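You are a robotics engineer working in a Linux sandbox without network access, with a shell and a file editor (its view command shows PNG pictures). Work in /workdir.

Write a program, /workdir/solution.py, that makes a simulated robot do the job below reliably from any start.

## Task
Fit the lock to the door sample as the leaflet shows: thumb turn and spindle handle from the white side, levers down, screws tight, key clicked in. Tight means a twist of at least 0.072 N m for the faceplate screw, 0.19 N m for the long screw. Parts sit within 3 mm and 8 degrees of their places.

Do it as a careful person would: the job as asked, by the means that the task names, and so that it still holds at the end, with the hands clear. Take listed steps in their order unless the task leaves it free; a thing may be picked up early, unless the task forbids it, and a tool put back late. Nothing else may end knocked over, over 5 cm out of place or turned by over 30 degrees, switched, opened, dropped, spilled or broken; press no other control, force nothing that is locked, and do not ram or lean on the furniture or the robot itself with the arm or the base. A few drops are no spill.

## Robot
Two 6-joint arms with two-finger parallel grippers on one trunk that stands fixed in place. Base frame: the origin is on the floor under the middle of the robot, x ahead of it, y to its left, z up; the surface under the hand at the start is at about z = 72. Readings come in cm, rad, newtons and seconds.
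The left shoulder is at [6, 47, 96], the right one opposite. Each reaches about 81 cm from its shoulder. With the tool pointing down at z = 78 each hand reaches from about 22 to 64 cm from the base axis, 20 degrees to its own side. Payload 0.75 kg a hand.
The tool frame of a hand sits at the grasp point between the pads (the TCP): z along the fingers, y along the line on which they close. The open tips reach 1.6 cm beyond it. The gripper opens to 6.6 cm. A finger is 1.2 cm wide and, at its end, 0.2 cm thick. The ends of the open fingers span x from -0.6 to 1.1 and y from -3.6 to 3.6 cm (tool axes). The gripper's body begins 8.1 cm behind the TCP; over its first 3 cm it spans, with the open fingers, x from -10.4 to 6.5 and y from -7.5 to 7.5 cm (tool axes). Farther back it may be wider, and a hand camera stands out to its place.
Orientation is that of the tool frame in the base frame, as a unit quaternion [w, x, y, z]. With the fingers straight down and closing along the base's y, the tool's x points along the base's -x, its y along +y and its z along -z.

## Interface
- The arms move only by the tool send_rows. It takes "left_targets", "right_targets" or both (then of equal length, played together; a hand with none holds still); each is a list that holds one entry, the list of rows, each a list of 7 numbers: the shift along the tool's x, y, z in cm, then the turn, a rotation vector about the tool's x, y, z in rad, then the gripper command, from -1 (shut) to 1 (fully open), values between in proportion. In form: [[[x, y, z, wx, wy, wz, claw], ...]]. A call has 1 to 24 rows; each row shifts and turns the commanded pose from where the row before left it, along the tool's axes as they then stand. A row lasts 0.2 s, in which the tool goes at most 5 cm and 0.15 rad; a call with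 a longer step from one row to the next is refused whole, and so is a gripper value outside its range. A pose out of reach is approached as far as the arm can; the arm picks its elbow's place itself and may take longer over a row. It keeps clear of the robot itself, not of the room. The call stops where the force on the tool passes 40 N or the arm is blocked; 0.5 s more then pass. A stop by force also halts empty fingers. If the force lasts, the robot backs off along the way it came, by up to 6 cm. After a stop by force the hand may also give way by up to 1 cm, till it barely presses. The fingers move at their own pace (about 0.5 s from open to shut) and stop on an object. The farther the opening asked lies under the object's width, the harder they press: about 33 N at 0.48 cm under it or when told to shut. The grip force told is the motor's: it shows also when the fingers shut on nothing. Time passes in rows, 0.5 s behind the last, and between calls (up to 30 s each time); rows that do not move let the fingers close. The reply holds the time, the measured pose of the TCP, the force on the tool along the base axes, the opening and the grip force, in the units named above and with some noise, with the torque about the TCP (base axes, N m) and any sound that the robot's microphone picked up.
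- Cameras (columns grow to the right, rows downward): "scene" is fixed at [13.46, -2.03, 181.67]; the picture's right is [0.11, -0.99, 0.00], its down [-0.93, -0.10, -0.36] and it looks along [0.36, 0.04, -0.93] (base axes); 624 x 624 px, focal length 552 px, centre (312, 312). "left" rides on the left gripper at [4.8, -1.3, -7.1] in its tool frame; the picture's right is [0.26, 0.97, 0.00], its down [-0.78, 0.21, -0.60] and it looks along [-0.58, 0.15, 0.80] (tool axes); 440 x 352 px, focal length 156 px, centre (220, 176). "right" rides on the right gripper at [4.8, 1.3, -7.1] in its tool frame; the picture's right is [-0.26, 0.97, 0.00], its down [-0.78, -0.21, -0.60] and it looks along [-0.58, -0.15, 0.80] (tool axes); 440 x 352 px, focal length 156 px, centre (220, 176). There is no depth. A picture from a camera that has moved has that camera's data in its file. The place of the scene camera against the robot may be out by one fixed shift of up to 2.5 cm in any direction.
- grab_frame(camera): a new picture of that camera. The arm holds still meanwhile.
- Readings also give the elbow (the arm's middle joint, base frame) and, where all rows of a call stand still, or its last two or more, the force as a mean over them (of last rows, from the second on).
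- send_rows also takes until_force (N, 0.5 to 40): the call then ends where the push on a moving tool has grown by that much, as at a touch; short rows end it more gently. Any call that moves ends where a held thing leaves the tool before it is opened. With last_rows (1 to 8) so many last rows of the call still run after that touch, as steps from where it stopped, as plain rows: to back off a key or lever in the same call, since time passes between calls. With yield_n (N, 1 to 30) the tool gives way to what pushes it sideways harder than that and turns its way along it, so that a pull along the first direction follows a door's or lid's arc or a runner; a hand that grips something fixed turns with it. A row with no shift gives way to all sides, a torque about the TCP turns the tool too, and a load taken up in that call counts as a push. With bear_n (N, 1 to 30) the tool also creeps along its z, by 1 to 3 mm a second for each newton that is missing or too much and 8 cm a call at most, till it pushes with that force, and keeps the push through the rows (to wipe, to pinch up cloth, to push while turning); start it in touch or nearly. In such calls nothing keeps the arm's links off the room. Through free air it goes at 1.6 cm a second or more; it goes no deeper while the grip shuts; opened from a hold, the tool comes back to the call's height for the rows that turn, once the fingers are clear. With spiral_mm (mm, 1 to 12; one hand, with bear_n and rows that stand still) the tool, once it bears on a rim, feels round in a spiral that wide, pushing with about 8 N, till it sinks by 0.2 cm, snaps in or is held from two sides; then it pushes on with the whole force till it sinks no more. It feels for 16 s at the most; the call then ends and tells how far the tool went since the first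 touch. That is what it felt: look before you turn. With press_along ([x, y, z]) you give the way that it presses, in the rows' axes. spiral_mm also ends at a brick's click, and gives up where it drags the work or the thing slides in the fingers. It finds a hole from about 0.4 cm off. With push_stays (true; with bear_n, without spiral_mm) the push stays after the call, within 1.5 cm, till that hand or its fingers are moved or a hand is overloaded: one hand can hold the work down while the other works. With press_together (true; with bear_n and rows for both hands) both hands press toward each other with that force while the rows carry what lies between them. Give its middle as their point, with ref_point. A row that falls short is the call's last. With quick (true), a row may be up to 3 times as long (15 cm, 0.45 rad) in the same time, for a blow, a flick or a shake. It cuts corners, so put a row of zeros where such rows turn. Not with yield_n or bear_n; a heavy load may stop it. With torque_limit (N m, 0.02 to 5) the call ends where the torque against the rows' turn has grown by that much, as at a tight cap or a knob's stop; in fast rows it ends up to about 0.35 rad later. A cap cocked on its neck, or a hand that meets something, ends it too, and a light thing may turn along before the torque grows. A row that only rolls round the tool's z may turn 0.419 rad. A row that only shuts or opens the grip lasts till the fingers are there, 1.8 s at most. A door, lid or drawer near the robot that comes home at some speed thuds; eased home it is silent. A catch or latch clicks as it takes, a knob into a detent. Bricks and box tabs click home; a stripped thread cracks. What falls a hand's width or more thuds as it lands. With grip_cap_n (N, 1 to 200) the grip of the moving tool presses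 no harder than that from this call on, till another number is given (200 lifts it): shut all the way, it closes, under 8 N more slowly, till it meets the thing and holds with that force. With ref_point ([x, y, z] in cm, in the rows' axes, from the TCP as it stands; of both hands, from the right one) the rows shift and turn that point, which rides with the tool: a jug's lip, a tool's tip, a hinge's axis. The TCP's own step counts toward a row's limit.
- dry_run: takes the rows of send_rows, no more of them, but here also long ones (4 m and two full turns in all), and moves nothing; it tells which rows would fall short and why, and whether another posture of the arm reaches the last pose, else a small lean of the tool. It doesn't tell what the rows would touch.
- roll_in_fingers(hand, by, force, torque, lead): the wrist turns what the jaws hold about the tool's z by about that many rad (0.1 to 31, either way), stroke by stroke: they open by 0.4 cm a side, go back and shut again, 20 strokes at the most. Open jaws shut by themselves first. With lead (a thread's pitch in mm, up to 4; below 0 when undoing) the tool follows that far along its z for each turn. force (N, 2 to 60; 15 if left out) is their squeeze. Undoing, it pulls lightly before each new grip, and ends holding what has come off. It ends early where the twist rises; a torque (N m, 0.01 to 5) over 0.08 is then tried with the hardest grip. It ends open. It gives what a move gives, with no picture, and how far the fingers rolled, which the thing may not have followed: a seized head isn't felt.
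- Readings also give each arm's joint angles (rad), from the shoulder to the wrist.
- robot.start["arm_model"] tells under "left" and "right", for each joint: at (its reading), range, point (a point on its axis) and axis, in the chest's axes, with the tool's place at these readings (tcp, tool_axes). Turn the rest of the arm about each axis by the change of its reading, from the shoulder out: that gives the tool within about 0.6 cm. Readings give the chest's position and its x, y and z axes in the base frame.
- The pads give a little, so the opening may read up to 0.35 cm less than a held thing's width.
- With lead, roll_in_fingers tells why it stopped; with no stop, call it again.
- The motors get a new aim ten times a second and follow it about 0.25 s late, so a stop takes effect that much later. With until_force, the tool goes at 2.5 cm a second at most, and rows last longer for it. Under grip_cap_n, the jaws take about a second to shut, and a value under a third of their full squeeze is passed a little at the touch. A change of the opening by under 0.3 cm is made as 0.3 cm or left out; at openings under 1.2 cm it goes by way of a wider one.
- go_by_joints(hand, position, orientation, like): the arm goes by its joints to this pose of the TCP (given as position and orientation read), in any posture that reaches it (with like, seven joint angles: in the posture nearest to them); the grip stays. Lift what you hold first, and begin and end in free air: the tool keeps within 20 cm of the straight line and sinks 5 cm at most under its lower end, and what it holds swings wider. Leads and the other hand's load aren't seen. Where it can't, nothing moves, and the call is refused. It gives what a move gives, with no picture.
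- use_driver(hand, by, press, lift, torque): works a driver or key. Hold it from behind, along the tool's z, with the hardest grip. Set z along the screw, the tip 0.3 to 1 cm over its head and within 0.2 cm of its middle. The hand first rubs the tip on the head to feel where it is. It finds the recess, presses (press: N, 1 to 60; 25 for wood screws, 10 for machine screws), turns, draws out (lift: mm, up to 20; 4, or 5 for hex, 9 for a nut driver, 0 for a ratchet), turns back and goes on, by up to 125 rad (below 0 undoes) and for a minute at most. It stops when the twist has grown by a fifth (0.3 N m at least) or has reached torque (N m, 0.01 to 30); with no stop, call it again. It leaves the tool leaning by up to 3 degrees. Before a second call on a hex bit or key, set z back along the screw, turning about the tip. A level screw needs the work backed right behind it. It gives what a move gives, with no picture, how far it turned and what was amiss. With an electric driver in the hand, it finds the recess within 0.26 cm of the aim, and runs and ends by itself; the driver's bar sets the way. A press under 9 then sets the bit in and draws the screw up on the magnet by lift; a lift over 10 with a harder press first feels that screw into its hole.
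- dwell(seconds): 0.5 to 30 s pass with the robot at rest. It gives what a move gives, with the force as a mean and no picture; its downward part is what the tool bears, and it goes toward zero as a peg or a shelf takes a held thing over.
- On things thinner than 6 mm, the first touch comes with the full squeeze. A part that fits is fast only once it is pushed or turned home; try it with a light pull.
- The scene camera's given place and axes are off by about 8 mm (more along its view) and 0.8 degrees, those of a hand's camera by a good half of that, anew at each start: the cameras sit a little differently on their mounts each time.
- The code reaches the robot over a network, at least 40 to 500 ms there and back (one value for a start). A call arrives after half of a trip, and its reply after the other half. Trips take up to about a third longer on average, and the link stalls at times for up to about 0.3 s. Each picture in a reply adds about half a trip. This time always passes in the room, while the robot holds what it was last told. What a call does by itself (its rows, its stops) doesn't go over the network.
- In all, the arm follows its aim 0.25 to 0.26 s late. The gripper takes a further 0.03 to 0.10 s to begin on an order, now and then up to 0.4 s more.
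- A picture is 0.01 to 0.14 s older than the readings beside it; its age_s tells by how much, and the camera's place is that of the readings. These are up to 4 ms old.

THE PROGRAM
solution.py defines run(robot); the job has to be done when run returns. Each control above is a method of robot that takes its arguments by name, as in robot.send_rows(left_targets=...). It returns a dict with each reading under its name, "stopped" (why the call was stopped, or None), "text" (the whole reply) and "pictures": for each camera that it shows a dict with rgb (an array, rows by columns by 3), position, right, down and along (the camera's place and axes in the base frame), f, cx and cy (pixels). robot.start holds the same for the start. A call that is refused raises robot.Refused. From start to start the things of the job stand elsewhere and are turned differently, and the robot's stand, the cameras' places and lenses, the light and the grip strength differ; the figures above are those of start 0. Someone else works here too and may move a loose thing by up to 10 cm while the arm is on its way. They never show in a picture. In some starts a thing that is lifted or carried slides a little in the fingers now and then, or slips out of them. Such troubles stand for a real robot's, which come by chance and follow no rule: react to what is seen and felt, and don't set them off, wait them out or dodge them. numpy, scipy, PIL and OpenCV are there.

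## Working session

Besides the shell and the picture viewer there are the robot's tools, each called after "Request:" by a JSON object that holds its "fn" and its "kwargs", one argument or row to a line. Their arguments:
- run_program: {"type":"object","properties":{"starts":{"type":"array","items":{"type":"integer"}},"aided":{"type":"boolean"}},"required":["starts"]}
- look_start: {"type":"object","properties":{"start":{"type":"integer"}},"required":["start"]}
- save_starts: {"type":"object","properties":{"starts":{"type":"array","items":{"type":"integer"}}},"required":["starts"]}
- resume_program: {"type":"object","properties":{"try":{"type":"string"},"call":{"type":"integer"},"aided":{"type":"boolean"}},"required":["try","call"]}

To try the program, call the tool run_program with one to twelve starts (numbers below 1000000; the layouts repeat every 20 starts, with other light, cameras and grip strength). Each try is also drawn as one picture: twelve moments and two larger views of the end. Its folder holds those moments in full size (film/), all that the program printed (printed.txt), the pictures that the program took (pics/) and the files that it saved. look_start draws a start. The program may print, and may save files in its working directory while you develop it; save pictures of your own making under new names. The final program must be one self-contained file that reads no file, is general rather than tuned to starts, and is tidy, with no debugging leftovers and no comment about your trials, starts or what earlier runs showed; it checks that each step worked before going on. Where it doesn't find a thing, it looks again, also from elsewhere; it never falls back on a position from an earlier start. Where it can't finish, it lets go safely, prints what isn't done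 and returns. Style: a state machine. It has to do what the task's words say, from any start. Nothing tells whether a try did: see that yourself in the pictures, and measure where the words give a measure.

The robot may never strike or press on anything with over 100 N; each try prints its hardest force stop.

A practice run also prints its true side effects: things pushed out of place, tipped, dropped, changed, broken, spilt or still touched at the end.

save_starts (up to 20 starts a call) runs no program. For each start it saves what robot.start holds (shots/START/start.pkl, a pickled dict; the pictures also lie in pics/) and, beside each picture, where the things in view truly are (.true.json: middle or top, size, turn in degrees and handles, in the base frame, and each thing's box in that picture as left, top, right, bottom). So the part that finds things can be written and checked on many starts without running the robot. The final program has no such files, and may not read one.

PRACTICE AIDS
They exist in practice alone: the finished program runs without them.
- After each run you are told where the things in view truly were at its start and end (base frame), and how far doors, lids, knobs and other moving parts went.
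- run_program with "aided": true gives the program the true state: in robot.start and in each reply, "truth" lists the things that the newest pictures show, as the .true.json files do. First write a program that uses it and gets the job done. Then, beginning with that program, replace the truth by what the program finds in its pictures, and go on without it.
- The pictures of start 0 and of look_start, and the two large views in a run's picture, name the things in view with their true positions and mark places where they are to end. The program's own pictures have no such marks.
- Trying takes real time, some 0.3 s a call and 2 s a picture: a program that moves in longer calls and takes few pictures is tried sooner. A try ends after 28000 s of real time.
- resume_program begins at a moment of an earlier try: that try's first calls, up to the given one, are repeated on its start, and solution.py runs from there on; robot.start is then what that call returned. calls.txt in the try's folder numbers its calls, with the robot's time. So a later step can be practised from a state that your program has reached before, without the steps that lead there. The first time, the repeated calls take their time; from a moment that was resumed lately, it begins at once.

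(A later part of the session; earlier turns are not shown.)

```bash
cd /workdir && cat src/75_hands.py src/80_steps.py src/90_machine.py
```

```text
# ----------------------------------------------------------------------------
# Taking, handing over and letting go.
# ----------------------------------------------------------------------------

class Handling(Bench):
    course = None       # that of the part that was fetched last

    def clasp(self, arm, part, grasp, standoff):
        """Goes to the standoff, looks, closes in and shuts the fingers on a part."""
        giver, seated = part.bearer, part.parent is self.door
        with part.trying(grasp):
            arm.grip(grasp["opening"])
            arm.travel(standoff)
            for back in (1.8, 0.0):
                if not self.see([arm] if giver is None else [arm, giver], *[self.door] * seated, part):
                    raise Trouble(f"the {part.name} is not where it was")
                ahead = part.pose @ grasp["pose"] @ pose(-back * Z)
                if np.linalg.norm(difference(ahead @ pose(-1.8 * Z), arm.tool.pose)[:3]) > 2:
                    raise Trouble(f"the {part.name} has moved")
                arm.line(ahead)
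            arm.settle(part.pose @ grasp["pose"], doubt(0.12, 1.5), tries=4)
            if not -min(0.5, 0.6 * grasp["width"]) < arm.grip(0) - grasp["width"] < 0.6:
                raise Trouble(f"the fingers missed the {part.name}")

    def brace(self, arm, part, point):
        """Grips a part where it stands, in line with a point, to hold it against the other hand."""
        merits, joints = rate(arm, part, part.grasps, [part.pose])
        merits -= 0.4 * np.linalg.norm(np.cross(place(part.pose, part.grasps["pose"][:, :3, 3]) - point, Y), axis=1)
        for choice in best_of(merits, 60):
            grasp = part.grasps[choice]
            if arm.clearance(joints[choice], [part], grasp["opening"]).min() > 0.5:
                self.clasp(arm, part, grasp, joints[choice, -1])
                arm.backing = arm.tool.pose
                return
        raise Trouble(f"the {arm.name} hand finds no hold on the {part.name}")

    @staticmethod
    def withdraw(arm):
        """Takes a hand that bears nothing away from what it touches."""
        arm.backing = None
        arm.rest()
        if arm.claw == -1:
            arm.grip(arm.opening + 1.5)
        arm.back_off()

    def take(self, arm, part, grasp, standoff):
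        """Takes a part from where it is, be it in the other hand."""
        giver = part.bearer
        self.clasp(arm, part, grasp, standoff)
        self.leave_rest(part)
        part.hand_to(arm.tool)
        arm.load, hand = part, inverse(part.local)
        lever = -place(hand, FINGERTIP)
        part.loosen(doubt([0.06, 0.12, 0.06], 3, hand[:3, :3], lever))
        part.play = doubt([0.3, 0.05, 0.3], [6, 8, 6], hand[:3, :3], lever)
        given, part.taken = part.taken, grasp.copy()
        if giver is not None:
            giver.load = None
            giver.grip(given["opening"])
            giver.back_off()

    def check_hold(self, arm, eyes=(), marks=()):
        """Sees where the marks are, and how the load lies in the hand now."""
        part = arm.load
        seen = self.see([arm, *eyes], *marks, part) if arm.holds else []
        if part not in seen:
            raise Trouble(f"the {part.name} has slipped")
        if marks and marks[0] not in seen:
            raise Trouble(f"the {marks[0].name} is not where it was")

    def regain(self, arm):
        """Looks for the load in the fingers, however it has swung or rolled there; tells whether it is found."""
        part, eye, options = arm.load, arm.other, []
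        with suppress(Trouble):
            self.watch(eye, part.outline(), unit(part.pose[:3, 3] - eye.shoulder[:3, 3]) - 0.4 * Z, 18)
        views, local = {arm: arm.look(), eye: eye.look()}, part.local
        as_wide = part.grasps[np.abs(part.grasps["width"] - arm.opening) < 0.35]
        if not arm.holds and len(as_wide):
            part.taken = as_wide[np.trace(local[:3, :3] @ as_wide["pose"][:, :3, :3], axis1=1, axis2=2).argmax()]
            local = inverse(part.taken["pose"])
        for angle in range(-90, 91, 15):
            part.reset(arm.tool, pose(FINGERTIP, turn(Y * angle * DEG)) @ pose(-FINGERTIP) @ local, 3 * part.play)
            options.append((self.scene.fit(views, part)[0].proof - 0.001 * abs(angle), part.local))
        part.local = max(options, key=lambda option: option[0])[1]
        part.taken["width"] = arm.opening
        return self.scene.sight(views, part)

    @staticmethod
    def let_go(arm, parent=None):
        part = arm.load
        arm.relax()
        part.hand_to(parent)
        part.play, arm.load = None, None
        arm.grip(max(part.taken["opening"], arm.opening))
        arm.back_off()

    def lay_down(self, arm):
        """Lays the load on a free spot of the bench, as low as it can be brought."""
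        part, count = arm.load, 8000
        tools, balls = np.tile(np.eye(4), (count, 1, 1)), part.shape.balls(part.local)
        tools[:, :3, :3] = Rotation.from_quat(RANDOM.normal(size=(count, 4))).as_matrix()
        tools[:, 2, 3] = BENCH + np.maximum((balls[:, 3] - place(tools, balls[:, :3])[..., 2]).max(1) + 0.1,
                                            (HAND_RADII - hands(tools, part.taken["opening"])[..., 2]).max(1) + 0.25)
        tools[:, :2, 3] = RANDOM.uniform((44, 15), (62, 42), (count, 2)) * [1, -arm.sense]
        joints = arm.solve(np.stack([pose(4 * Z) @ tools, tools, tools @ pose(-STANDOFF * Z)], 1))
        centres = place(tools, balls[:, :3])
        room = gaps(centres, balls[:, 3], self.scene.solids([part]))
        merits = np.where((leeway(joints).min(-1) > 0.1) & (room > 0.7),
                          0.4 * np.minimum(room, 3) + 0.1 * np.minimum(room, 8) - centres[..., 2].mean(1), -np.inf)
        for choice in best_of(merits.ravel(), 600):
            tool, way = tools[choice % count], joints[divmod(choice, count)]
            if arm.clearance(way, opening=part.taken["opening"], laden=False).min() > 0.2:
                arm.travel(way[0], pace=3)
                arm.line(tool, free=False)
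                self.let_go(arm)
                part.known = False
                return
        raise Trouble(f"there is no room to lay the {part.name} down")

    @staticmethod
    def first_grasp(part, arm, end_merits, lift):
        """How to take a part up: if it can be with a grasp that suits its end, else with one that leads there,
        else with any, to lay it down in a better way."""
        places = [shifted(part.pose, lift * Z), part.pose]
        for least in (0, -0.4):
            rated = {hand: rate(hand, part, part.grasps, places, least) for hand in (arm, arm.other)}
            for choice in best_of(rated[arm][0] + end_merits, 1):
                return arm, part.grasps[choice], rated[arm][1][choice, -1]
            for hand in (arm.other, arm) if lift else ():
                row = relay(part, hand, part.grasps, rated[hand][0], arm, end_merits)
                if row is not None:
                    return hand, row[0], rated[hand][1][part.grasps == row[0]][0, -1]
        for hand in (arm, arm.other) if lift and part.parent is None and not part.borne else ():
            for choice in best_of(rated[hand][0], 1):
                return hand, part.grasps[choice], rated[hand][1][choice, -1]
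        raise Trouble(f"the hands find no way to take the {part.name}")

    def pick(self, part, arm, end_merits, lift):
        hand, grasp, standoff = self.first_grasp(part, arm, end_merits, lift)
        self.park(hand.other)
        self.take(hand, part, grasp, standoff)
        part.mishaps, part.fallen = 0, False
        hand.line(shifted(hand.tool.pose, lift * Z), free=False)
        self.check_hold(hand)

    def hand_over(self, part, arm, end_merits):
        giver = part.bearer
        row = relay(part, giver, part.held, np.zeros(1), arm, end_merits)
        _, showing, standoff = meeting(part, giver, *row[:2]) if row else (0, None, None)
        self.park(giver.other)
        if showing is None:
            self.lay_down(giver)
            raise Trouble(f"the hands find no way to turn the {part.name} round")
        giver.travel(showing, pace=3)
        if not giver.holds:
            raise Trouble(f"the {part.name} has slipped")
        self.take(giver.other, part, row[1], standoff)
        self.check_hold(giver.other, [giver])

    def fetch(self, arm, course, lift, tilt=180):
        """Gets the part into the arm's hand and, unless it is in its hole already, brings it before that."""
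        part, self.course = course.part, course
        if part.bearer is None:
            self.examine(part, [arm] if course.engaged else self.free_arms)
        end_merits = course.rate(arm, part.grasps)[0]
        if part.bearer is None:
            self.pick(part, arm, end_merits, 0 if course.engaged else lift)
        for _ in range(5):
            merit, seat, posture = course.rate(arm, part.held, least=-0.2)
            course.seat = course.seats[seat[0]]
            if course.engaged:
                misses = [np.linalg.norm(difference(course.place(0, seat), part.pose)) for seat in course.seats]
                course.seat = course.seats[np.argmin(misses)]
                return
            if part.bearer is arm and np.isfinite(merit[0]):
                self.park(arm.other)
                arm.travel(posture[0], pace=3, tilt=tilt)
                return
            self.hand_over(part, arm, end_merits)
        raise Trouble(f"the {part.name} does not come to lie right in the hand")


# ----------------------------------------------------------------------------
# The steps of the job.
# ----------------------------------------------------------------------------

FREE_REACH, LADEN_REACH, WRIST_REACH = 74.5, 68.0, 58.5     # level distances from a shoulder
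PUSH_REACH = 49.0                                           # farther ahead, the waists push sideways too feebly
DOOR_HOLDS = 6.5                                            # a push that does not slide the door sample
PAYLOAD = 7.0
SPINDLE_SEAT = pose((SPINDLE_X, PLATE_FACE, HOLE_HEIGHT))


class Job(Inserting):
    def __init__(self, robot):
        super().__init__(robot)
        self.door_place = None      # where the door sample stood at first

    # Where the door sample stands

    def site_costs(self, shifts, purpose):
        """What speaks against each shift of the door sample, above all for the part that is to go in next:
        the arms' reach, and things that stand in the way of its base or of the hanging levers."""
        door, solids = self.door.pose, self.scene.solids([self.door, *self.door.borne])

        def beyond(arm, point, reach):
            return np.maximum(arm.span(place(door, point) + shifts) - reach, 0)

        def hindrance(arm, way):
            lever = place(door, [(SPINDLE_X, -y * arm.sense, 3.4) for y in PLATE_FACE + NECK + np.arange(way + 1)])
            return (5 * np.maximum(0.8 - gaps(lever + shifts[:, None], TUBE, solids), 0)
                    + beyond(arm, (SPINDLE_X, -22.6 * arm.sense, 0), WRIST_REACH))

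        laden = [beyond(arm, PILOT_X * X, LADEN_REACH) for arm in (self.left, self.right)]
        screws = (beyond(self.right, PILOT_X * X, FREE_REACH) + np.min(laden, 0)
                  + beyond(self.left, 0 * X, LADEN_REACH - 2))
        spindle, socket = hindrance(self.left, 11), hindrance(self.right, 5)
        too_far = np.maximum(place(door, SPINDLE_X * X)[0] + shifts[:, 0] - PUSH_REACH, 0)
        needs = {self.lock: 4 * screws + 2 * (laden[1] > 1.5) + 4 * np.minimum(spindle + socket, 1),
                 self.spindle: 20 * spindle + 4 * np.minimum(socket, 1), self.socket: 20 * socket + too_far}
        base = place(door, lattice((-14.5, -8.5), (14.5, 8.5), 1) + 0.4 * Z)
        rim = np.vstack([base[0], base[-1], base[:, 0], base[:, -1]])
        room = np.array([gaps(rim + share * shifts[:, None], 0, solids) for share in np.linspace(0, 1, 6)])
        return (needs[purpose] + 0.3 * np.linalg.norm(shifts, axis=1) + 0.3 * np.abs(shifts[:, 1])
                + 1000 * (room.min(0) < np.minimum(room[0] - 0.1, 1)) + 2 * np.maximum(2.5 - room[-1], 0))

    def site_door(self, purpose):
        """Slides the door sample to where there is reach and room to put a part in, as long as that is worth it."""
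        if self.door_place is None:
            self.door_place = self.door.pose[:3, 3]
        for effort in (3, 12, 12):
            shifts = lattice((-16, -8), (16, 8), 1).reshape(-1, 3)
            away = self.door.pose[:3, 3] + shifts - self.door_place
            shifts = shifts[(np.abs(away[:, :2] - (-5.5, 0)) < (10, 8.5)).all(1) | ~shifts.any(1)]
            shift = shifts[np.argmin(self.site_costs(shifts, purpose) + effort * shifts.any(1))]
            if not shift.any():
                return
            self.shift_door(shift)

    def return_door(self):
        for _ in range(3):
            away = flat(self.door_place - self.door.pose[:3, 3])
            if np.linalg.norm(away) < 3.8:
                return
            self.shift_door(away - 2 * unit(away))
        raise Trouble("the door sample is not back in its place")

    def shift_door(self, shift):
        """The arm whose soft waist has less to bear slides the door sample, and takes some of its weight meanwhile."""
        door, way, options = self.door, unit(shift), []
        for arm in self.scene.arms:
            places = [shifted(door.pose, shift + 6 * way), door.pose]
            merits, joints = rate(arm, door, door.grasps, places, without=door.borne)
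            merits = np.minimum(merits, rate(arm, door, door.grasps, [door.pose])[0])
            points = place(door.pose, door.grasps["pose"][:, :3, 3])
            merits -= (0.3 * np.abs(np.cross(points - arm.shoulder[:3, 3], way)[:, 2])
                       + (0.1 + abs(way[1])) * np.abs(door.grasps["pose"][:, 0, 3]))
            options += [(merits[choice], arm, door.grasps[choice], joints[choice, -1]) for choice in best_of(merits, 1)]
        if not options:
            raise Trouble("the hands find no way to shift the door sample")
        _, arm, grasp, standoff = max(options, key=lambda option: option[0])
        self.park(arm.other)
        self.take(arm, door, grasp, standoff)
        with door.trying(grasp):
            arm.haul(shifted(arm.tool.pose, shift), 25, force=3 * way + PAYLOAD * Z)
        arm.rest()
        self.release_door(arm)
        self.find_door()

    def release_door(self, arm):
        self.let_go(arm)
        self.note(self.door, upright(self.door.pose), 0.4, 3)
        self.park(arm)

    # The lock and its screws

    def fit_lock(self):
        arm, lock = self.left, self.lock
        course = Course(lock, self.door, [pose(DOOR_TOP * Z)], -Z, (0, 0, -7.4), 7.1, hover=3.5)
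        self.door.shape = door_shape(lock_in=course.engaged)
        self.fetch(arm, course, lift=6, tilt=20)
        eyes = self.oversee(course, 17)
        self.enter(course, eyes, 0.6)
        if not self.slide(course, 0.6, longest=1.2):
            raise Trouble("the lock sticks in its mortise")
        self.door.shape = door_shape(lock_in=True)
        for radius in (0.15, 0.2, 0.25, 0.3, 0.3):
            self.bear(course, 0.3, 2)
            self.stir(course, radius, 3)
            self.let_go(arm, self.door)
            self.door.loosen(lying(self.door.pose, 0.1, 0.4))
            lock.reset(self.door, pose((DOOR_TOP + 0.15) * Z), doubt([0.1, 0.1, 0.15], [1, 0.6, 0.5]))
            if lock in self.see([arm, *eyes], self.door, lock) and course.short + 11 * abs(lock.local[2, 0]) < 0.19:
                self.scene.tie(lock, self.door, course.place(0), doubt([0.1, 0.08, 0.02], [0.5, 0.1, 0.3]))
                return
            self.take(arm, lock, lock.taken, arm.joints)
        raise Trouble("the faceplate does not lie flush")

    def set_screw(self, screw, x):
        arm, length = self.right, screw.shape.length
        seats = spun(pose((x, 0, DOOR_TOP + PROUD + 0.2)))
        course = Course(screw, self.door, seats, -Z, -length * Z, length - PROUD - 0.2, hover=2)
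        self.fetch(arm, course, lift=length - 0.5, tilt=60)
        eyes = self.oversee(course, 11)
        for _ in range(6):
            self.enter(course, eyes, 0.4)
            if arm.haul(course.tool(0), 1.5, stride=0.6) < 0.5:
                break
            self.draw_out(course)
        else:
            raise Trouble(f"the {screw.name} does not go in")
        self.let_go(arm, self.door)
        screw.reset(self.door, pose((x, 0, DOOR_TOP + PROUD)), doubt(0.03, [1, 1, 0]))
        self.confirm(screw, [arm, *eyes])

    def drive(self, screw):
        """Sets the bit on a screw and bears on it, which starts the motor, until the clutch clicks.
        The screw is tight if it has sunk by then, or if the clutch clicks again on a second go."""
        arm, clicks = self.driver.bearer or self.right, 0
        if arm.span(screw.pose[:3, 3]) > max(LADEN_REACH, arm.other.span(screw.pose[:3, 3])) + 1.5:
            arm = arm.other
        course = Course(self.driver, screw, spun(np.eye(4)), -Z, (0, 0, 0), 0, hover=3)
        self.fetch(arm, course, lift=8, tilt=25)
        eyes = self.oversee(course, 12)
        self.glance(course, eyes)
        for _ in range(10):
            self.creep(course, eyes, 0.25)
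            for depth in (0.5, 0.75, 1.0, 1.25):
                if course.short < 0.4 - depth:
                    arm.follow(arm.track([course.tool(-depth)]), pace=0.06, free=False)
            if course.astray < 0.13:
                if self.press(course, (2, 4, 7, 10, 13) + (16,) * 8) and not self.press(course, (16, 16)):
                    clicks += 1
                    if screw.local[2, 3] + course.short < DOOR_TOP + PROUD - 0.3 or clicks > 1:
                        break
                screw.loosen(doubt([0, 0, 0.25], 0))
                self.driver.loosen(0.2 * self.driver.play)
        else:
            raise Trouble(f"the {screw.name} is not tight")
        self.draw_bit(course)
        screw.reset(self.door, pose((*screw.local[:2, 3], DOOR_TOP + 0.4)), doubt(0.03, [1, 1, 0]))

    def find_block(self, arm):
        """The hand that bears the driver sees only what is under it, so it goes all round the block's place."""
        block, was, tool = self.block, self.block.pose, arm.tool.pose
        options = [(0.55, was)]
        for angle in np.arange(0, 360, 72) + RANDOM.uniform(0, 72):
            lookout = shifted(tool, 2 * Z + 2 * flat(tool[:3, 2]) + 6.5 * turn(Z * angle * DEG) @ X)
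            with suppress(Trouble):
                arm.travel(arm.nearest(lookout, arm.joints), pace=3, tilt=25)
            views = {arm: arm.look()}
            for shift in lattice((-9, -9), (9, 9), 3).reshape(-1, 3):
                block.reset(None, shifted(was, shift), lying(was, 1.5, 8))
                fit = self.scene.fit(views, block)[0]
                options.append((fit.proof, upright(fit.poses[0])))
        where = max(options, key=lambda option: option[0])[1]
        block.reset(None, where, lying(was, 0.5, 3))
        if where is was:
            raise Trouble("the tool block is nowhere to be seen")

    def stow_driver(self):
        arm, angles = self.right, np.arange(-16, 17, 8)
        seats = [pose(0.6 * Z, turn(Z * angle * DEG)) for angle in angles]
        course = Course(self.driver, self.block, seats, -Z, (0, 0, 0), 6.4, costs=0.006 * angles ** 2)
        self.fetch(arm, course, lift=8, tilt=25)
        if not course.engaged and not any(self.see([arm], self.block) for _ in range(2)):
            self.find_block(arm)
            self.fetch(arm, course, lift=8, tilt=25)
        self.enter(course, [], 0.6)
        self.slide(course, 0.2, longest=1.2)
        if course.short > 1.5:
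            raise Trouble("the driver sticks in its block")
        if abs(heading(inverse(course.place(0)) @ self.driver.pose)) > 4 * DEG:
            arm.line(course.tool(course.short + 0.1), free=False)
        self.let_go(arm)
        self.driver.loosen(doubt(0.15, [1.5, 1.5, 10]))
        if not self.see([arm], self.driver):
            self.examine(self.driver, [arm])
        if abs(heading(inverse(self.block.pose) @ self.driver.pose)) > 23 * DEG:
            raise Trouble("the driver has turned in its block")

    # The parts that go in from the sides

    def fit_level(self, arm, course, lift, distance, back):
        """Puts a part in along a level way and presses it home, if need be while the other hand holds `back`."""
        part = course.part
        self.fetch(arm, course, lift)
        self.scene.snapped &= course.engaged
        eyes = self.oversee(course, distance)
        self.enter(course, eyes, 0.55)
        if back is self.spindle or not self.send_home(course, eyes, DOOR_HOLDS, 0.15):
            self.brace(arm.other, back, part.pose[:3, 3])
            if not self.send_home(course, [], 11 if back is self.door else 6, 0.25):
                raise Trouble(f"the {part.name} does not go home")
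        if back is self.spindle:
            back.reset(self.door, SPINDLE_SEAT, doubt([0.04, 0.15, 0.04], 1.5))
        self.let_go(arm, self.door)
        if arm.other.backing is not None:
            self.withdraw(arm.other)
        self.door.loosen(lying(self.door.pose, 0.2, 0.7))
        part.reset(self.door, inverse(self.door.pose) @ course.place(0.05), doubt([0.04, 0.2, 0.04], 1.5))
        self.confirm(part, [arm, *eyes])
        if not course.is_home():
            raise Trouble(f"the {part.name} has not stayed home")

    def fit_cylinder(self):
        course = Course(self.cylinder, self.door, [pose((CYLINDER_X, -0.1, HOLE_HEIGHT))], -Y, (-0.8, -3, 0), 6.02)
        self.fit_level(self.left, course, 3, 14, self.door)

    def fit_spindle(self):
        course = Course(self.spindle, self.door, [SPINDLE_SEAT], -Y, -SPINDLE * Y, SPINDLE)
        self.fit_level(self.left, course, 6, 14, self.door)
        self.spindle.play = doubt([0.03, 0.5, 0.03], [2, 1, 2])

    def fit_socket(self):
        seat = pose(-2 * PLATE_FACE * Y, turn(np.pi * Z))
        course = Course(self.socket, self.spindle, [seat], Y, (0, 0, 0), 1.76, snaps=True)
        self.fit_level(self.right, course, 6, 12, self.spindle)

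    def fit_key(self):
        course = Course(self.key, self.cylinder, [pose(-3 * Y)], Y, 2.6 * Y, 2.6, snaps=True)
        self.fit_level(self.right, course, 3, 10, self.cylinder)

    # After trouble

    def recover(self):
        """Brings both arms to rest and clear of things, and finds out anew what they hold."""
        for arm in self.scene.arms:
            arm.rest()
            arm.links.loosen(np.eye(6) * (0.3 * DEG) ** 2)
        for arm in self.scene.arms:
            if arm.load is self.door:
                self.release_door(arm)
            elif arm.load is not None and arm.opening < 0.08:
                self.lose(arm)
        for arm in self.free_arms:
            with suppress(Trouble):
                if arm.claw == -1 or arm.clearance(arm.joints) < 1.5:
                    self.withdraw(arm)
            self.park(arm)
        for arm in self.scene.arms:
            if arm.load is not None:
                self.draw_out(self.course)
                arm.load.mishaps += 1
                is_found = any(self.regain(arm) for _ in range(2))
                is_awkward = arm.load.mishaps > 2 and arm.load.weight < 2
                if (is_awkward or not is_found) and not self.course.engaged:
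                    self.park(arm.other)
                    self.lay_down(arm)
        if self.scene.floor == BENCH:
            self.find_door()

    def lose(self, arm):
        """The load has left the fingers: it has either sunk into its hole or fallen somewhere."""
        part, course = arm.load, self.course
        part.known, part.fallen, arm.load = course.engaged, not course.engaged, None
        part.hand_to(self.door if course.engaged and part is not self.driver else None)
        if course.engaged and course.way[2] < -0.5:
            part.local = shifted(part.local, -course.short * Z)

    def give_up(self):
        """Leaves nothing in the hands, and the tool and the door sample in their places if it can."""
        troubles = Trouble, self.robot.Refused, np.linalg.LinAlgError
        with suppress(*troubles):
            self.recover()
            if self.driver.bearer is not None:
                self.stow_driver()
        for arm in self.scene.arms:
            with suppress(*troubles):
                self.unload(arm)
        with suppress(*troubles):
            if self.door_place is not None and len(self.free_arms) == 2:
                self.return_door()
        for arm in self.scene.arms:
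            with suppress(*troubles):
                self.unload(arm)

    def unload(self, arm):
        if arm.load is not None and (arm.load is self.door or self.course.engaged):
            self.let_go(arm)
        elif arm.load is not None:
            self.lay_down(arm)
        self.park(arm)

    def clear_hands(self):
        for arm in self.scene.arms:
            self.park(arm)


# ----------------------------------------------------------------------------
# The state machine.
# ----------------------------------------------------------------------------

class State(Enum):
    FIND_DOOR = "find the door sample"
    FIND_THINGS = "find the parts and the driver"
    DOOR_IN_REACH = "slide the door sample within reach"
    LOCK = "put the lock into its mortise"
    SET_NEAR = "set the near faceplate screw"
    SET_FAR = "set the far faceplate screw"
    DRIVE_FAR = "tighten the far faceplate screw"
    DRIVE_NEAR = "tighten the near faceplate screw"
    STOW = "put the driver back"
    CYLINDER = "put the cylinder in from the white side"
    SET_LONG = "set the long screw"
    DRIVE_LONG = "tighten the long screw"
    STOW_AGAIN = "put the driver back for good"
    ROOM_FOR_SPINDLE = "make room for the spindle handle"
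    SPINDLE = "put the spindle handle in from the white side"
    ROOM_FOR_SOCKET = "make room for the socket handle"
    SOCKET = "snap the socket handle on"
    KEY = "click the key in"
    DOOR_BACK = "slide the door sample back"
    CLEAR = "take the hands clear"
    RECOVER = "recover from trouble"
    GIVE_UP = "let go safely"
    END = "end"


ATTEMPTS = 7


def steps(job):
    """The working states in their order, each with its action. An action raises Trouble unless it has worked."""
    near, far, long = job.screws
    return {
        State.FIND_DOOR: job.find_door,
        State.FIND_THINGS: job.find_things,
        State.DOOR_IN_REACH: lambda: job.site_door(job.lock),
        State.LOCK: job.fit_lock,
        State.SET_NEAR: lambda: job.set_screw(near, -PILOT_X),
        State.SET_FAR: lambda: job.set_screw(far, PILOT_X),
        State.DRIVE_FAR: lambda: job.drive(far),
        State.DRIVE_NEAR: lambda: job.drive(near),
        State.STOW: job.stow_driver,
        State.CYLINDER: job.fit_cylinder,
        State.SET_LONG: lambda: job.set_screw(long, LONG_SCREW_X),
        State.DRIVE_LONG: lambda: job.drive(long),
        State.STOW_AGAIN: job.stow_driver,
        State.ROOM_FOR_SPINDLE: lambda: job.site_door(job.spindle),
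        State.SPINDLE: job.fit_spindle,
        State.ROOM_FOR_SOCKET: lambda: job.site_door(job.socket),
        State.SOCKET: job.fit_socket,
        State.KEY: job.fit_key,
        State.DOOR_BACK: job.return_door,
        State.CLEAR: job.clear_hands,
    }


def run(robot):
    job = Job(robot)
    actions = {**steps(job), State.RECOVER: job.recover}
    pending, failures = list(steps(job)), 0
    state = pending[0]
    while state is not State.END:
        if state is State.GIVE_UP:
            job.give_up()
            print("Not done:", "; ".join(step.value for step in pending))
            return
        try:
            actions[state]()
        except (Trouble, robot.Refused, np.linalg.LinAlgError) as trouble:
            print(f"Could not {state.value}: {trouble}")
            failures += 1
            state = State.RECOVER if failures < ATTEMPTS else State.GIVE_UP
        else:
            if state is not State.RECOVER:
                pending, failures = pending[1:], 0
            state = pending[0] if pending else State.END
    print("The lock is fitted.")
```

```bash
cd /workdir && cat hooks.py src/45_search.py src/50_scene.py
```

```text
# ---------------- development hooks ----------------
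import pickle, io, os, time, traceback, base64
np.set_printoptions(precision=2, suppress=True, linewidth=170)
DEV = dict(fits=[], calls=0, clock=0, truth={}, shots=[], log=[], pics=[], verbose=False)


_print = print
def print(*a):
    with open('full.txt', 'a') as f: _print(*a, file=f)
    if str(a[0]).startswith(('Could not', 'Not done', 'The lock is')): _print('c%d' % DEV['calls'], ' '.join(map(str, a))[:130])
def brief(*a): print(*a); _print(*a)


class Counted:
    def __init__(s, robot): s._r = robot; s.start = robot.start; s.Refused = robot.Refused
    def __getattr__(s, n):
        f = getattr(s._r, n)
        def g(**k):
            r = f(**k); DEV['calls'] += 1; DEV['clock'] = r.get('clock', DEV.get('clock'))
            for t in r.get('truth') or []: DEV['truth'][t['name']] = t
            if r.get('truth'): DEV['last'] = r['truth']
            if n != 'grab_frame':
                extra = [l for l in r['text'].split('\n') if not l.startswith(('left_', 'right_', 'clock', 'chest', 'truth', 'stops so far', 'left joints allow', 'right joints allow'))]
                if extra: print('  [%d] %s' % (DEV['calls'], ' | '.join(extra)[:400]))
            return r
        return g


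class Pk(pickle.Pickler):
    def persistent_id(s, o):
        if isinstance(o, Counted): return 'robot'
        if isinstance(o, type) and globals().get(o.__name__) is o and o.__module__ == __name__: return o.__name__
    def reducer_override(s, o):
        if type(o).__module__ == __name__ and not isinstance(o, type) and hasattr(o, '__dict__') and not callable(o):
            return object.__new__, (type(o),), o.__dict__
        return NotImplemented


def unpickle(data, robot=None):
    u = pickle.Unpickler(io.BytesIO(data)); u.persistent_load = lambda n: robot if n == 'robot' else globals()[n]
    return u.load()


def checkpoint(job, name):
    keep, job.pictures = job.pictures, []
    with open('ck_%s.pkl' % name, 'wb') as f: Pk(f).dump(dict(job=job, calls=DEV['calls'], truth=DEV['truth'], random=RANDOM.bit_generator.state))
    job.pictures = keep
    print('== %s  call %d  t=%s  cpu %.0f' % (name, DEV['calls'], DEV.get('clock'), time.process_time()))


def fmt(step): return '[%s | %s]' % (' '.join('%.2f' % v for v in step[:3]), ' '.join('%.1f' % v for v in np.degrees(step[3:])))


def draw(picture, shape, where, solids, label):
    S = Sighting(picture, shape, where, solids); H, W = picture.free.shape; px = S.pixels
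    box = (0, 0, W, H) if len(px) < 3 else (max(0, int(px[:, 0].min()) - 20), max(0, int(px[:, 1].min()) - 20), min(W, int(px[:, 0].max()) + 20), min(H, int(px[:, 1].max()) + 20))
    s = min(440 / (box[2] - box[0]), 330 / (box[3] - box[1]))
    im = cv2.resize(picture.rgb.astype(np.uint8)[box[1]:box[3], box[0]:box[2]], None, fx=s, fy=s, interpolation=cv2.INTER_CUBIC)
    if len(px) >= 3:
        o, c = S.measure(2)
        for (u, v), oo, cc in zip(px, o, c):
            cv2.circle(im, (int(((u - box[0] + .5) * s - .5) * 8), int(((v - box[1] + .5) * s - .5) * 8)), 6, (0, 255, 0) if abs(oo) < .8 and cc > .4 else (255, 0, 255), -1, cv2.LINE_AA, 3)
    cv2.putText(im, label, (3, 14), 0, .45, (0, 0, 0), 3); cv2.putText(im, label, (3, 14), 0, .45, (255, 255, 0), 1)
    return im


_fit, _sight = Scene.fit, Scene.sight
def _kept_fit(self, views, thing, *a):
    r = _fit(self, views, thing, *a); DEV['fits'].append(r); return r
def _logged_sight(self, views, thing):
    DEV['fits'] = []; guess = thing.pose; solids = [self.solids(without=[thing]) + arm.other.solids() for arm in views]; tools = [arm.tool.pose for arm in views]
    seen = _sight(self, views, thing); F = DEV['fits']
    wide = len(F) > 1 and F[1][0].support > F[0][0].support + .07; fit, _, spread = F[int(wide)]
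    step = fit.steps(guess); n = len(DEV['shots']); chi = np.sqrt(step @ np.linalg.solve(spread, step))
    if DEV.get('fitlog', False) or wide or not seen or chi > 5:
        print('  fit%d c%d %s %s %.2f/%.0f %s chi %.1f%s%s' % (n, DEV['calls'], ''.join(arm.name[0] for arm in views), thing.name, fit.support, fit.extent, fmt(step[:6]), chi, ' SHIFT(%.2f)' % F[0][0].support if wide else '', '' if seen else ' UNSEEN'))
    os.makedirs('fits', exist_ok=True)
    for i, (arm, picture) in enumerate(views.items()):
        cv2.imwrite('fits/%03d.jpg' % (n + i), draw(picture, thing.shape, fit.poses[i], solids[i], '%d %s %s %.2f' % (n + i, arm.name[0], thing.name, fit.support))[:, :, ::-1], [1, 90]); DEV['shots'].append(n + i)
        DEV['pics'].append(dict(n=n + i, group=n, f=picture.f, rgb=cv2.imencode('.png', picture.rgb.astype(np.uint8))[1] if DEV.get('keep', True) else None, free=np.packbits(picture.free), camera=picture.camera.copy(), name=thing.name, guess=guess, spread=spread, pose=fit.poses[i], support=fit.support, solids=solids[i], arm=arm.name, tool=tools[i]))
    return seen
Scene.fit, Scene.sight = _kept_fit, _logged_sight


def snap(arm, name):
    cv2.imwrite('%s.png' % name, arm.look().rgb.astype(np.uint8)[:, :, ::-1])


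def true_pose(name):
    T = DEV['truth']; t = T[name]; c = np.array(t['centre'], float); R = turn(Z * (t['yaw'] + 90) * DEG)
    if name == 'lock cylinder':
        R = turn(Z * (T['cylinder rest']['yaw'] + 90) * DEG); return pose(c + R @ [.5, -1.45, 0], R)
    if name == 'door key': return pose(c + R @ [0, .15, 0], R)
    if name == 'spindle handle': return pose(c, turn(Z * t['yaw'] * DEG) @ turn(-Y * np.pi / 2)) @ pose((0, 1, 4.95))
    if name == 'socket handle': return pose(c, turn(Z * (t['yaw'] + 180) * DEG) @ turn(Y * np.pi / 2)) @ pose((0, -2.8, 4.95))
    c[2] = {'mortise lock': 80.3, 'electric cross screwdriver': 72.6, 'screw stand': 76.5}.get(name, 72)
    return pose(c, R)


_run, _steps, _Job = run, steps, Job
def steps(job):
    def wrap(state, f):
        def g():
            if state.name == DEV.get('stop'): raise SystemExit
            if getattr(job, 'at', None) != state.name: job.at = state.name; checkpoint(job, state.name)
            f()
        return g
    S = list(_steps(job).items()); first = [s.name for s, _ in S].index(DEV.get('first', 'FIND_DOOR'))
    return {s: wrap(s, f) for s, f in S[first:]}


def run(robot):
    global Job
    robot = Counted(robot)
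    for t in robot.start.get('truth') or []: DEV['truth'][t['name']] = t
    try:
        if RESUME:
            saved = unpickle(base64.b64decode(RESUME[min(RESUME, key=lambda t: abs(t - robot.start['clock']))]), robot); job = saved['job']; DEV['calls'] = saved['calls']; DEV['truth'] = saved['truth']; reshape(job); DEV['first'] = job.at
            RANDOM.bit_generator.state = saved['random']
        else:
            job = Job(robot)
        def once(robot):
            global Job
            Job = _Job; return job
        DEV['job'] = job; develop(job); Job = once; _run(robot); checkpoint(job, 'END')
    except SystemExit: pass
    except Exception:
        Job = _Job
        if 'job' in locals(): checkpoint(job, 'fail')
        print(traceback.format_exc()); brief('CRASH', ' > '.join(f.name for f in traceback.extract_tb(__import__('sys').exc_info()[2]) if len(f.name) > 3)[-200:], traceback.format_exc().split('\n')[-2])
    finally:
        pickle.dump(DEV['pics'], open('fits.pkl', 'wb')); pickle.dump(DEV['log'], open('log.pkl', 'wb'))
        print('cpu %.0f rss %d' % (time.process_time(), __import__('resource').getrusage(0).ru_maxrss // 1000))


_follow = Arm.follow
def _logged_follow(self, targets, *a, **k):
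    before = self.joints; r = _follow(self, targets, *a, **k)
    if DEV['verbose']:
        f = lambda v: ' '.join('%5.1f' % x for x in v * 1e3)
        print('   c%d want %s | got %s | lag %s' % (DEV['calls'], f(self.target - before), f(self.joints - before), f(self.aim - self.joints)))
    return r
Arm.follow = _logged_follow

_haul = Arm.haul
def _h(self, goal, *a, **k):
    if self.load is None or self.load.name != 'door sample': return _haul(self, goal, *a, **k)
    L = []; DEV['each'] = lambda arm: L.append('%s~%.0f/F%.0f' % (np.round(difference(goal, arm.tool.pose)[:3], 1).tolist(), np.linalg.norm(arm.command[:3, 3] - arm.measured[:3, 3]), np.linalg.norm(arm.force)))
    try: return _haul(self, goal, *a, **k)
    finally: DEV['each'] = None; print(' hauling', ' '.join(L).replace(', ', ','))
Arm.haul = _h


_read = Arm.read
def _r(self, reply):
    self.force = np.array(reply.get(self.name + "_mean force", reply[self.name + "_contact_force"])); return _read(self, reply)
Arm.read = _r


# ----------------------------------------------------------------------------
# Search: where on the bench a shape stands, by its colours and then by its edges.
# ----------------------------------------------------------------------------

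WOOD_TONE = np.array([0.17, 0.23])      # the usual logarithms of red to green and of green to blue


def lattice(low, high, step):
    xs, ys = (np.arange(a, b + step / 2, step) for a, b in zip(low, high))
    return np.stack([*np.meshgrid(xs, ys, indexing="ij"), np.zeros((len(xs), len(ys)))], 2)


def ramp(value, none, full):
    return np.clip((value - none) / (full - none), 0, 1)


def tones(picture):
    """How much redder and yellower than the bench's wood each pixel is. Where a channel is
    overexposed, it is taken to be as bright as it would be on wood or on grey."""
    rgb = cv2.GaussianBlur(picture.rgb, (0, 0), 0.7)
    ratios, blown = -np.diff(np.log(rgb + 10)), ramp(rgb, 243, 253)
    pixels, _ = picture.project(lattice((34, 20), (66, 46), 1) * [1, np.sign(picture.eye[1]), 1] + BENCH * Z)
    u, v = pixels[picture.shows(pixels)].astype(int).T
    wood = ratios[v, u] + blown[v, u, :2] * np.maximum(WOOD_TONE - ratios[v, u], 0)
    redness, yellowness = np.moveaxis(ratios - np.median(np.vstack([WOOD_TONE, wood]), 0), 2, 0)
    yellowness += blown[..., 1] * (1 - 0.35 * blown[..., 2]) * np.maximum(-yellowness, 0)
    redness += blown[..., 0] * np.maximum(0.7 * np.minimum(yellowness, 0) - redness, 0)
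    return redness, yellowness


def colours(picture):
    """How much each pixel looks like each of the COLOURS."""
    redness, yellowness = tones(picture)
    red, green = ramp(redness - 0.4 * yellowness, 0.27, 0.47), ramp(redness, -0.29, -0.52)
    yellow = ramp(yellowness - 1.2 * redness, 0.13, 0.3) * (1 - green)
    grey = ramp(np.maximum(redness / 0.15, yellowness / 0.21), -0.2, -0.5) * (1 - green)
    return np.dstack([np.maximum(1 - grey - yellow - red - green, 0), grey, yellow, red, green]).astype(np.float32)


class Search:
    """Pictures of the whole bench, less what the known solids take up or hide."""
    GRAIN, MARGIN = 0.5, 60
    RANGE = 15      # a shape can be told from so many times its size away
    PLACES = lattice((22, -62), (96, 62), GRAIN)
    TRIES = 6                                   # how many leads are checked by their edges
    RISE, TILT = 0.05, 1                        # how far a shape may be off its stance
    FREEDOM = np.array([1, 1, 0, 0, 0, 1])      # the ways in which its edges may move it

    def __init__(self, pictures, solids):
        self.pictures, self.solids, self.charts = pictures, solids, {}
        self.colours = [colours(picture) for picture in pictures]
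        widths = self.GRAIN * (self.chart(0)[0][self.MARGIN:] > 0.7).sum(1)
        self.edge = self.PLACES[np.argmax(widths > 10), 0, 0]       # the x at which the wood begins

    def covered(self, eye, points):
        return hidden(eye, points, self.solids, inset=-0.5)

    def chart(self, height):
        """The colours of all places at a height over the bench, by the pictures that show them."""
        if height not in self.charts:
            points, total, weights = self.PLACES + (BENCH + height) * Z, 0.02, 0.1
            for picture, shares in zip(self.pictures, self.colours):
                pixels, _ = picture.project(points)
                shown = picture.shows(pixels)
                shown[shown] = ~self.covered(picture.eye, points[shown])
                seen = np.zeros((*shown.shape, len(COLOURS)), np.float32)
                seen[shown] = shares[tuple(np.round(pixels[shown][:, ::-1]).astype(int).T)]
                seen[..., 1:] = 0.4 * seen[..., 1:] + 0.6 * cv2.dilate(seen[..., 1:], None)
                weight = (shown * 900 / ((points - picture.eye) ** 2).sum(2))[..., None]
                total, weights = total + weight * seen, weights + weight
            chart = cv2.GaussianBlur((total / weights).astype(np.float32), (0, 0), 0.7)
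            layers = np.moveaxis(chart, 2, 0)
            self.charts[height] = [np.pad(layer, self.MARGIN, constant_values=0.2) for layer in layers]
        return self.charts[height]

    def match(self, spots, angle):
        """For each place, how well the spots of every colour fit there when turned by an angle."""
        rows, columns = self.PLACES.shape[:2]
        corners = np.round(spots[:, :2] @ turn(angle * Z)[:2, :2].T / self.GRAIN).astype(int) + self.MARGIN
        layers = np.array([self.chart(round(2 * height) / 2)[int(colour)][i:i + rows, j:j + columns]
                           for (i, j), (height, colour) in zip(corners, spots[:, 2:])])
        return np.prod([layers[spots[:, 3] == colour].mean(0) + 0.05 for colour in set(spots[:, 3])], 0)

    def leads(self, shape, stance, swing):
        """Merits and poses at which the shape's colours show, with wood around them. A stance is a pose
        over the origin, from which the shape may be turned by the swing either way."""
        spots = np.column_stack([place(stance, shape.spots[:, :3]), shape.spots[:, 3]])
        around = lattice((-25, -25), (25, 25), self.GRAIN).reshape(-1, 3) + spots[:, 2].min() * Z
        around = around[np.abs(gaps(around[:, None], 0, shape.solids_at(stance)) - 1.5) < 0.25]
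        around = np.pad(RANDOM.permutation(around)[:40], ((0, 0), (0, 1)))
        middle, angles = spots.mean(0) * [1, 1, 0, 0], np.arange(-swing, swing + 1, 6) * DEG
        merits = np.array([self.match(spots - middle, angle) * self.match(around - middle, angle) for angle in angles])
        nearest = np.min([np.linalg.norm(self.PLACES + BENCH * Z - view.eye, axis=2) for view in self.pictures], 0)
        merits *= (self.PLACES[..., 0] > self.edge) & (nearest < self.RANGE * shape.size)
        for _ in range(6):
            k, i, j = np.unravel_index(merits.argmax(), merits.shape)
            spot = pose(self.PLACES[i, j] + BENCH * Z, turn(angles[k] * Z))
            yield merits[k, i, j], spot @ shifted(stance, -middle[:3])
            merits[np.cos(angles - angles[k]) > 0.9, max(i - 6, 0):i + 7, max(j - 6, 0):j + 7] = 0

    def confirm(self, shape, where, covariance, apart):
        """The shape's fit to the two pictures that show most of it; they may disagree by `apart`."""
        pictures = sorted(self.pictures, key=lambda view: -Sighting(view, shape, where, self.solids).weights.sum())
        covariance = np.tile(covariance, (2, 2)) + np.kron(np.eye(2), apart)
        return Fitting(pictures[:2], [self.solids] * 2, shape, where, covariance).best()

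    def find(self, guises, apart):
        """The pose at which both colours and edges of one of the guises fit best, if they do."""
        leads = [(merit, where, shape) for shape, stances, swing in guises if len(self.pictures) > 1
                 for stance in stances for merit, where in self.leads(shape, stance, swing)]
        leads.sort(key=lambda lead: -lead[0])
        best, found = 0, None
        for merit, where, shape in leads[:self.TRIES * len(guises)]:
            if merit < max(0.5 * leads[0][0], 0.1, best / 0.8):
                break
            shift = 0.3 + 0.03 * shape.size
            fit = self.confirm(shape, where, doubt([shift, shift, self.RISE], [self.TILT, self.TILT, 6]), apart)
            if fit.support + 0.2 * merit > max(0.6, shape.LEAST + 0.1) and merit * fit.support ** 2 > best:
                step = fit.steps(where).reshape(2, 6).mean(0)
                best, found = merit * fit.support ** 2, nudged(where, step * self.FREEDOM)
        for picture in self.pictures:
            picture.maps.clear()
        return found


class Salvage(Search):
    """The search for what has fallen. It may lie on the door sample's dark base, lean on it,
    or stick out over the bench's edge."""
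    TRIES, RISE, TILT, FREEDOM = 12, 0.15, 3, np.ones(6)
    FARTHEST = 80

    def __init__(self, pictures, solids, door):
        base = door @ pose(BASE_TOP / 2 * Z)
        self.others = [solid for solid in solids if not np.allclose(solid[0], base)]
        super().__init__(pictures, solids)
        self.charts.clear()
        for picture, shares in zip(pictures, self.colours):
            wood, grey, yellow, red, _ = np.moveaxis(shares, 2, 0)
            light, rays = picture.channels[..., 0], picture.rays()
            grey *= ramp(light / np.percentile(light, 90), 0.4, 0.55)
            yellow *= rays @ np.cross(picture.eye - (self.edge, 0, BENCH), Y) < 0
            wood[:] = np.maximum(1 - grey - yellow - red, 0)

    def covered(self, eye, points):
        """Above a known thing a picture shows only that thing."""
        return hidden(eye, eye + (points - eye) * (eye[2] - BENCH) / (eye[2] - points[:, 2:]), self.others, -0.5)

    def settled(self, shape, where):
        """The lowest pose near to one at which the shape is clear of the bench and the solids."""
        balls, best = shape.balls(where, 0.08 * shape.size), np.r_[2 * Z, 0, 0, 0]
        middle = balls[:, :3].mean(0)
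        for scale in (1, 0.5, 0.25, 0.12):
            steps = best + scale * RANDOM.uniform(-1, 1, (500, 6)) * (0.3, 0.3, 3, 0.25, 0.25, 0)
            steps[0] = best
            centres = np.inner(balls[:, :3] - middle, Rotation.from_rotvec(steps[:, 3:]).as_matrix()).swapaxes(0, 1)
            centres += middle + steps[:, None, :3]
            room = np.minimum(gaps(centres, balls[:, 3], self.solids), (centres[..., 2] - balls[:, 3]).min(1) - BENCH)
            best = steps[np.argmin(steps[:, 2] + 3 * np.maximum(-room - 0.05, 0))]
        return pose(middle + best[:3], turn(best[3:])) @ shifted(where, -middle)

    def leads(self, shape, stance, swing):
        for height in np.linspace(0, BASE_TOP, 3):
            for merit, where in super().leads(shape, shifted(stance, height * Z), swing):
                settled = self.settled(shape, where)
                if where[0, 3] < self.FARTHEST and abs((shape.balls(settled) - shape.balls(where))[:, 2].mean()) < 0.8:
                    yield merit, settled


# ----------------------------------------------------------------------------
# The scene: a tree of frames whose errors one Kalman filter keeps track of.
# ----------------------------------------------------------------------------

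def both(rotation):
    return np.kron(np.eye(2), rotation)


class Frame:
    """A pose relative to a parent frame; its error is a step in the parent's axes."""

    def __init__(self, scene, parent, local, covariance):
        self.scene, self.parent, self.local = scene, parent, local
        self.slot = scene.enrol(self, covariance)

    @property
    def pose(self):
        return self.local if self.parent is None else self.parent.pose @ self.local

    def inherited(self, parent):
        """The parent's axes, and how the errors of the scene move this frame by way of that parent."""
        if parent is None:
            return np.eye(3), np.zeros((6, len(self.scene.covariance)))
        above = parent.pose
        return above[:3, :3], carry(self.pose[:3, 3] - above[:3, 3]) @ parent.effect()

    def own_effect(self):
        return np.eye(6)

    def effect(self, against=None):
        """How the errors of the scene move this frame, in base axes; or move it against another."""
        rotation, result = self.inherited(self.parent)
        result[:, self.slot] += both(rotation) @ self.own_effect()
        return result if against is None else result - self.inherited(against)[1]

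    def correct(self, step):
        self.local = nudged(self.local, step)

    def loosen(self, covariance):
        """Adds doubt, given in the frame's own axes."""
        turned = both(self.local[:3, :3])
        self.scene.covariance[self.slot, self.slot] += turned @ covariance @ turned.T

    def reset(self, parent, local, covariance):
        """Forgets all that was known of the frame."""
        self.parent, self.local = parent, local
        self.scene.covariance[self.slot] = self.scene.covariance[:, self.slot] = 0
        self.loosen(covariance)

    def hand_to(self, parent):
        """From now on the frame moves with another parent."""
        rotation, inherited = self.inherited(parent)
        change = np.eye(len(self.scene.covariance))
        change[self.slot] = both(rotation.T) @ (self.effect() - inherited)
        self.scene.covariance = change @ self.scene.covariance @ change.T
        self.local, self.parent = self.pose if parent is None else inverse(parent.pose) @ self.pose, parent


class Thing(Frame):
    """A frame with a shape. Its play is how it may shift unnoticed, as a covariance in its own axes."""

    def __init__(self, scene, name, shape):
        super().__init__(scene, None, np.eye(4), doubt(0, 0))
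        self.name, self.shape, self.play = name, shape, None
        self.known = self.fallen = False

    @property
    def borne(self):
        return [frame for frame in self.scene.frames if frame.parent is self]

    def outline(self, count=24):
        points = self.shape.balls(self.pose)[:, :3]
        return points[::max(1, len(points) // count)]

    def solids(self):
        return self.shape.solids_at(self.pose) if self.known else []


class Scene:
    def __init__(self):
        self.frames, self.arms, self.covariance = [], [], np.zeros((0, 0))
        self.clicks = 0             # how many clicks and snaps have been heard
        self.snapped = False        # whether a snap has been heard, and no pop since
        self.edge = None            # the x at which the bench begins
        self.floor = BENCH + 23     # the arms stay above it; it is lowered once all things are found

    def enrol(self, frame, covariance):
        slot = slice(len(self.covariance), len(self.covariance) + 6)
        self.covariance = np.pad(self.covariance, (0, 6))
        self.covariance[slot, slot] = covariance
        self.frames.append(frame)
        return slot

    def solids(self, without=()):
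        return [solid for frame in self.frames if isinstance(frame, Thing) and frame not in without
                for solid in frame.solids()]

    def update(self, effect, prior, step, posterior):
        """Takes in that the errors' effect, which had the prior, is now this step with the posterior."""
        gain = self.covariance @ effect.T @ np.linalg.inv(prior)
        self.covariance -= gain @ (prior - posterior) @ gain.T
        self.covariance = (self.covariance + self.covariance.T) / 2
        for frame in self.frames:
            frame.correct(gain[frame.slot] @ step)

    def tie(self, frame, against, where, covariance):
        """Takes in that a frame lies at a pose, as seen from another, within a covariance in base axes."""
        effect = frame.effect(against)
        spread = effect @ self.covariance @ effect.T
        self.update(effect, spread + covariance, difference(where, frame.pose), np.zeros((6, 6)))

    def fit(self, views, thing, extra=np.zeros((6, 6))):
        """Fits a thing to the arms' pictures near to where it is believed to be; returns also the prior."""
        effect = np.vstack([thing.effect(arm.camera) for arm in views])
        spread = (effect @ self.covariance @ effect.T + np.kron(np.eye(len(views)), doubt(0.015, 0.08))
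                  + np.tile(extra, (len(views), len(views))))
        for arm, picture in views.items():
            picture.camera = arm.camera.pose
        solids = [self.solids(without=[thing]) + arm.other.solids() for arm in views]
        return Fitting(list(views.values()), solids, thing.shape, thing.pose, spread).best(), effect, spread

    def sight(self, views, thing):
        """Learns from a picture of one arm or both where a thing is, also if it has shifted;
        tells whether they showed it."""
        fit, effect, spread = self.fit(views, thing)
        if thing.play is not None and fit.support < 0.78:
            turned = both(thing.pose[:3, :3])
            shift, _, wider = self.fit(views, thing, turned @ thing.play @ turned.T)
            step = shift.steps(thing.pose)
            rarity = min(0.07 + 0.02 * step @ np.linalg.solve(wider, step),
                         0.2 if fit.support > thing.shape.LEAST else 0.1)
            if shift.support > max(fit.support + rarity, thing.shape.LEAST):
                thing.loosen(thing.play)
                fit, spread = shift, wider
        step = fit.steps(thing.pose)
        unmoved = thing.parent is None and step @ np.linalg.solve(spread, step) < 6
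        seen = fit.support >= thing.shape.LEAST - 0.08 * unmoved and fit.extent >= 5
        if seen:
            self.update(effect, spread, step, fit.covariance)
        return seen
```

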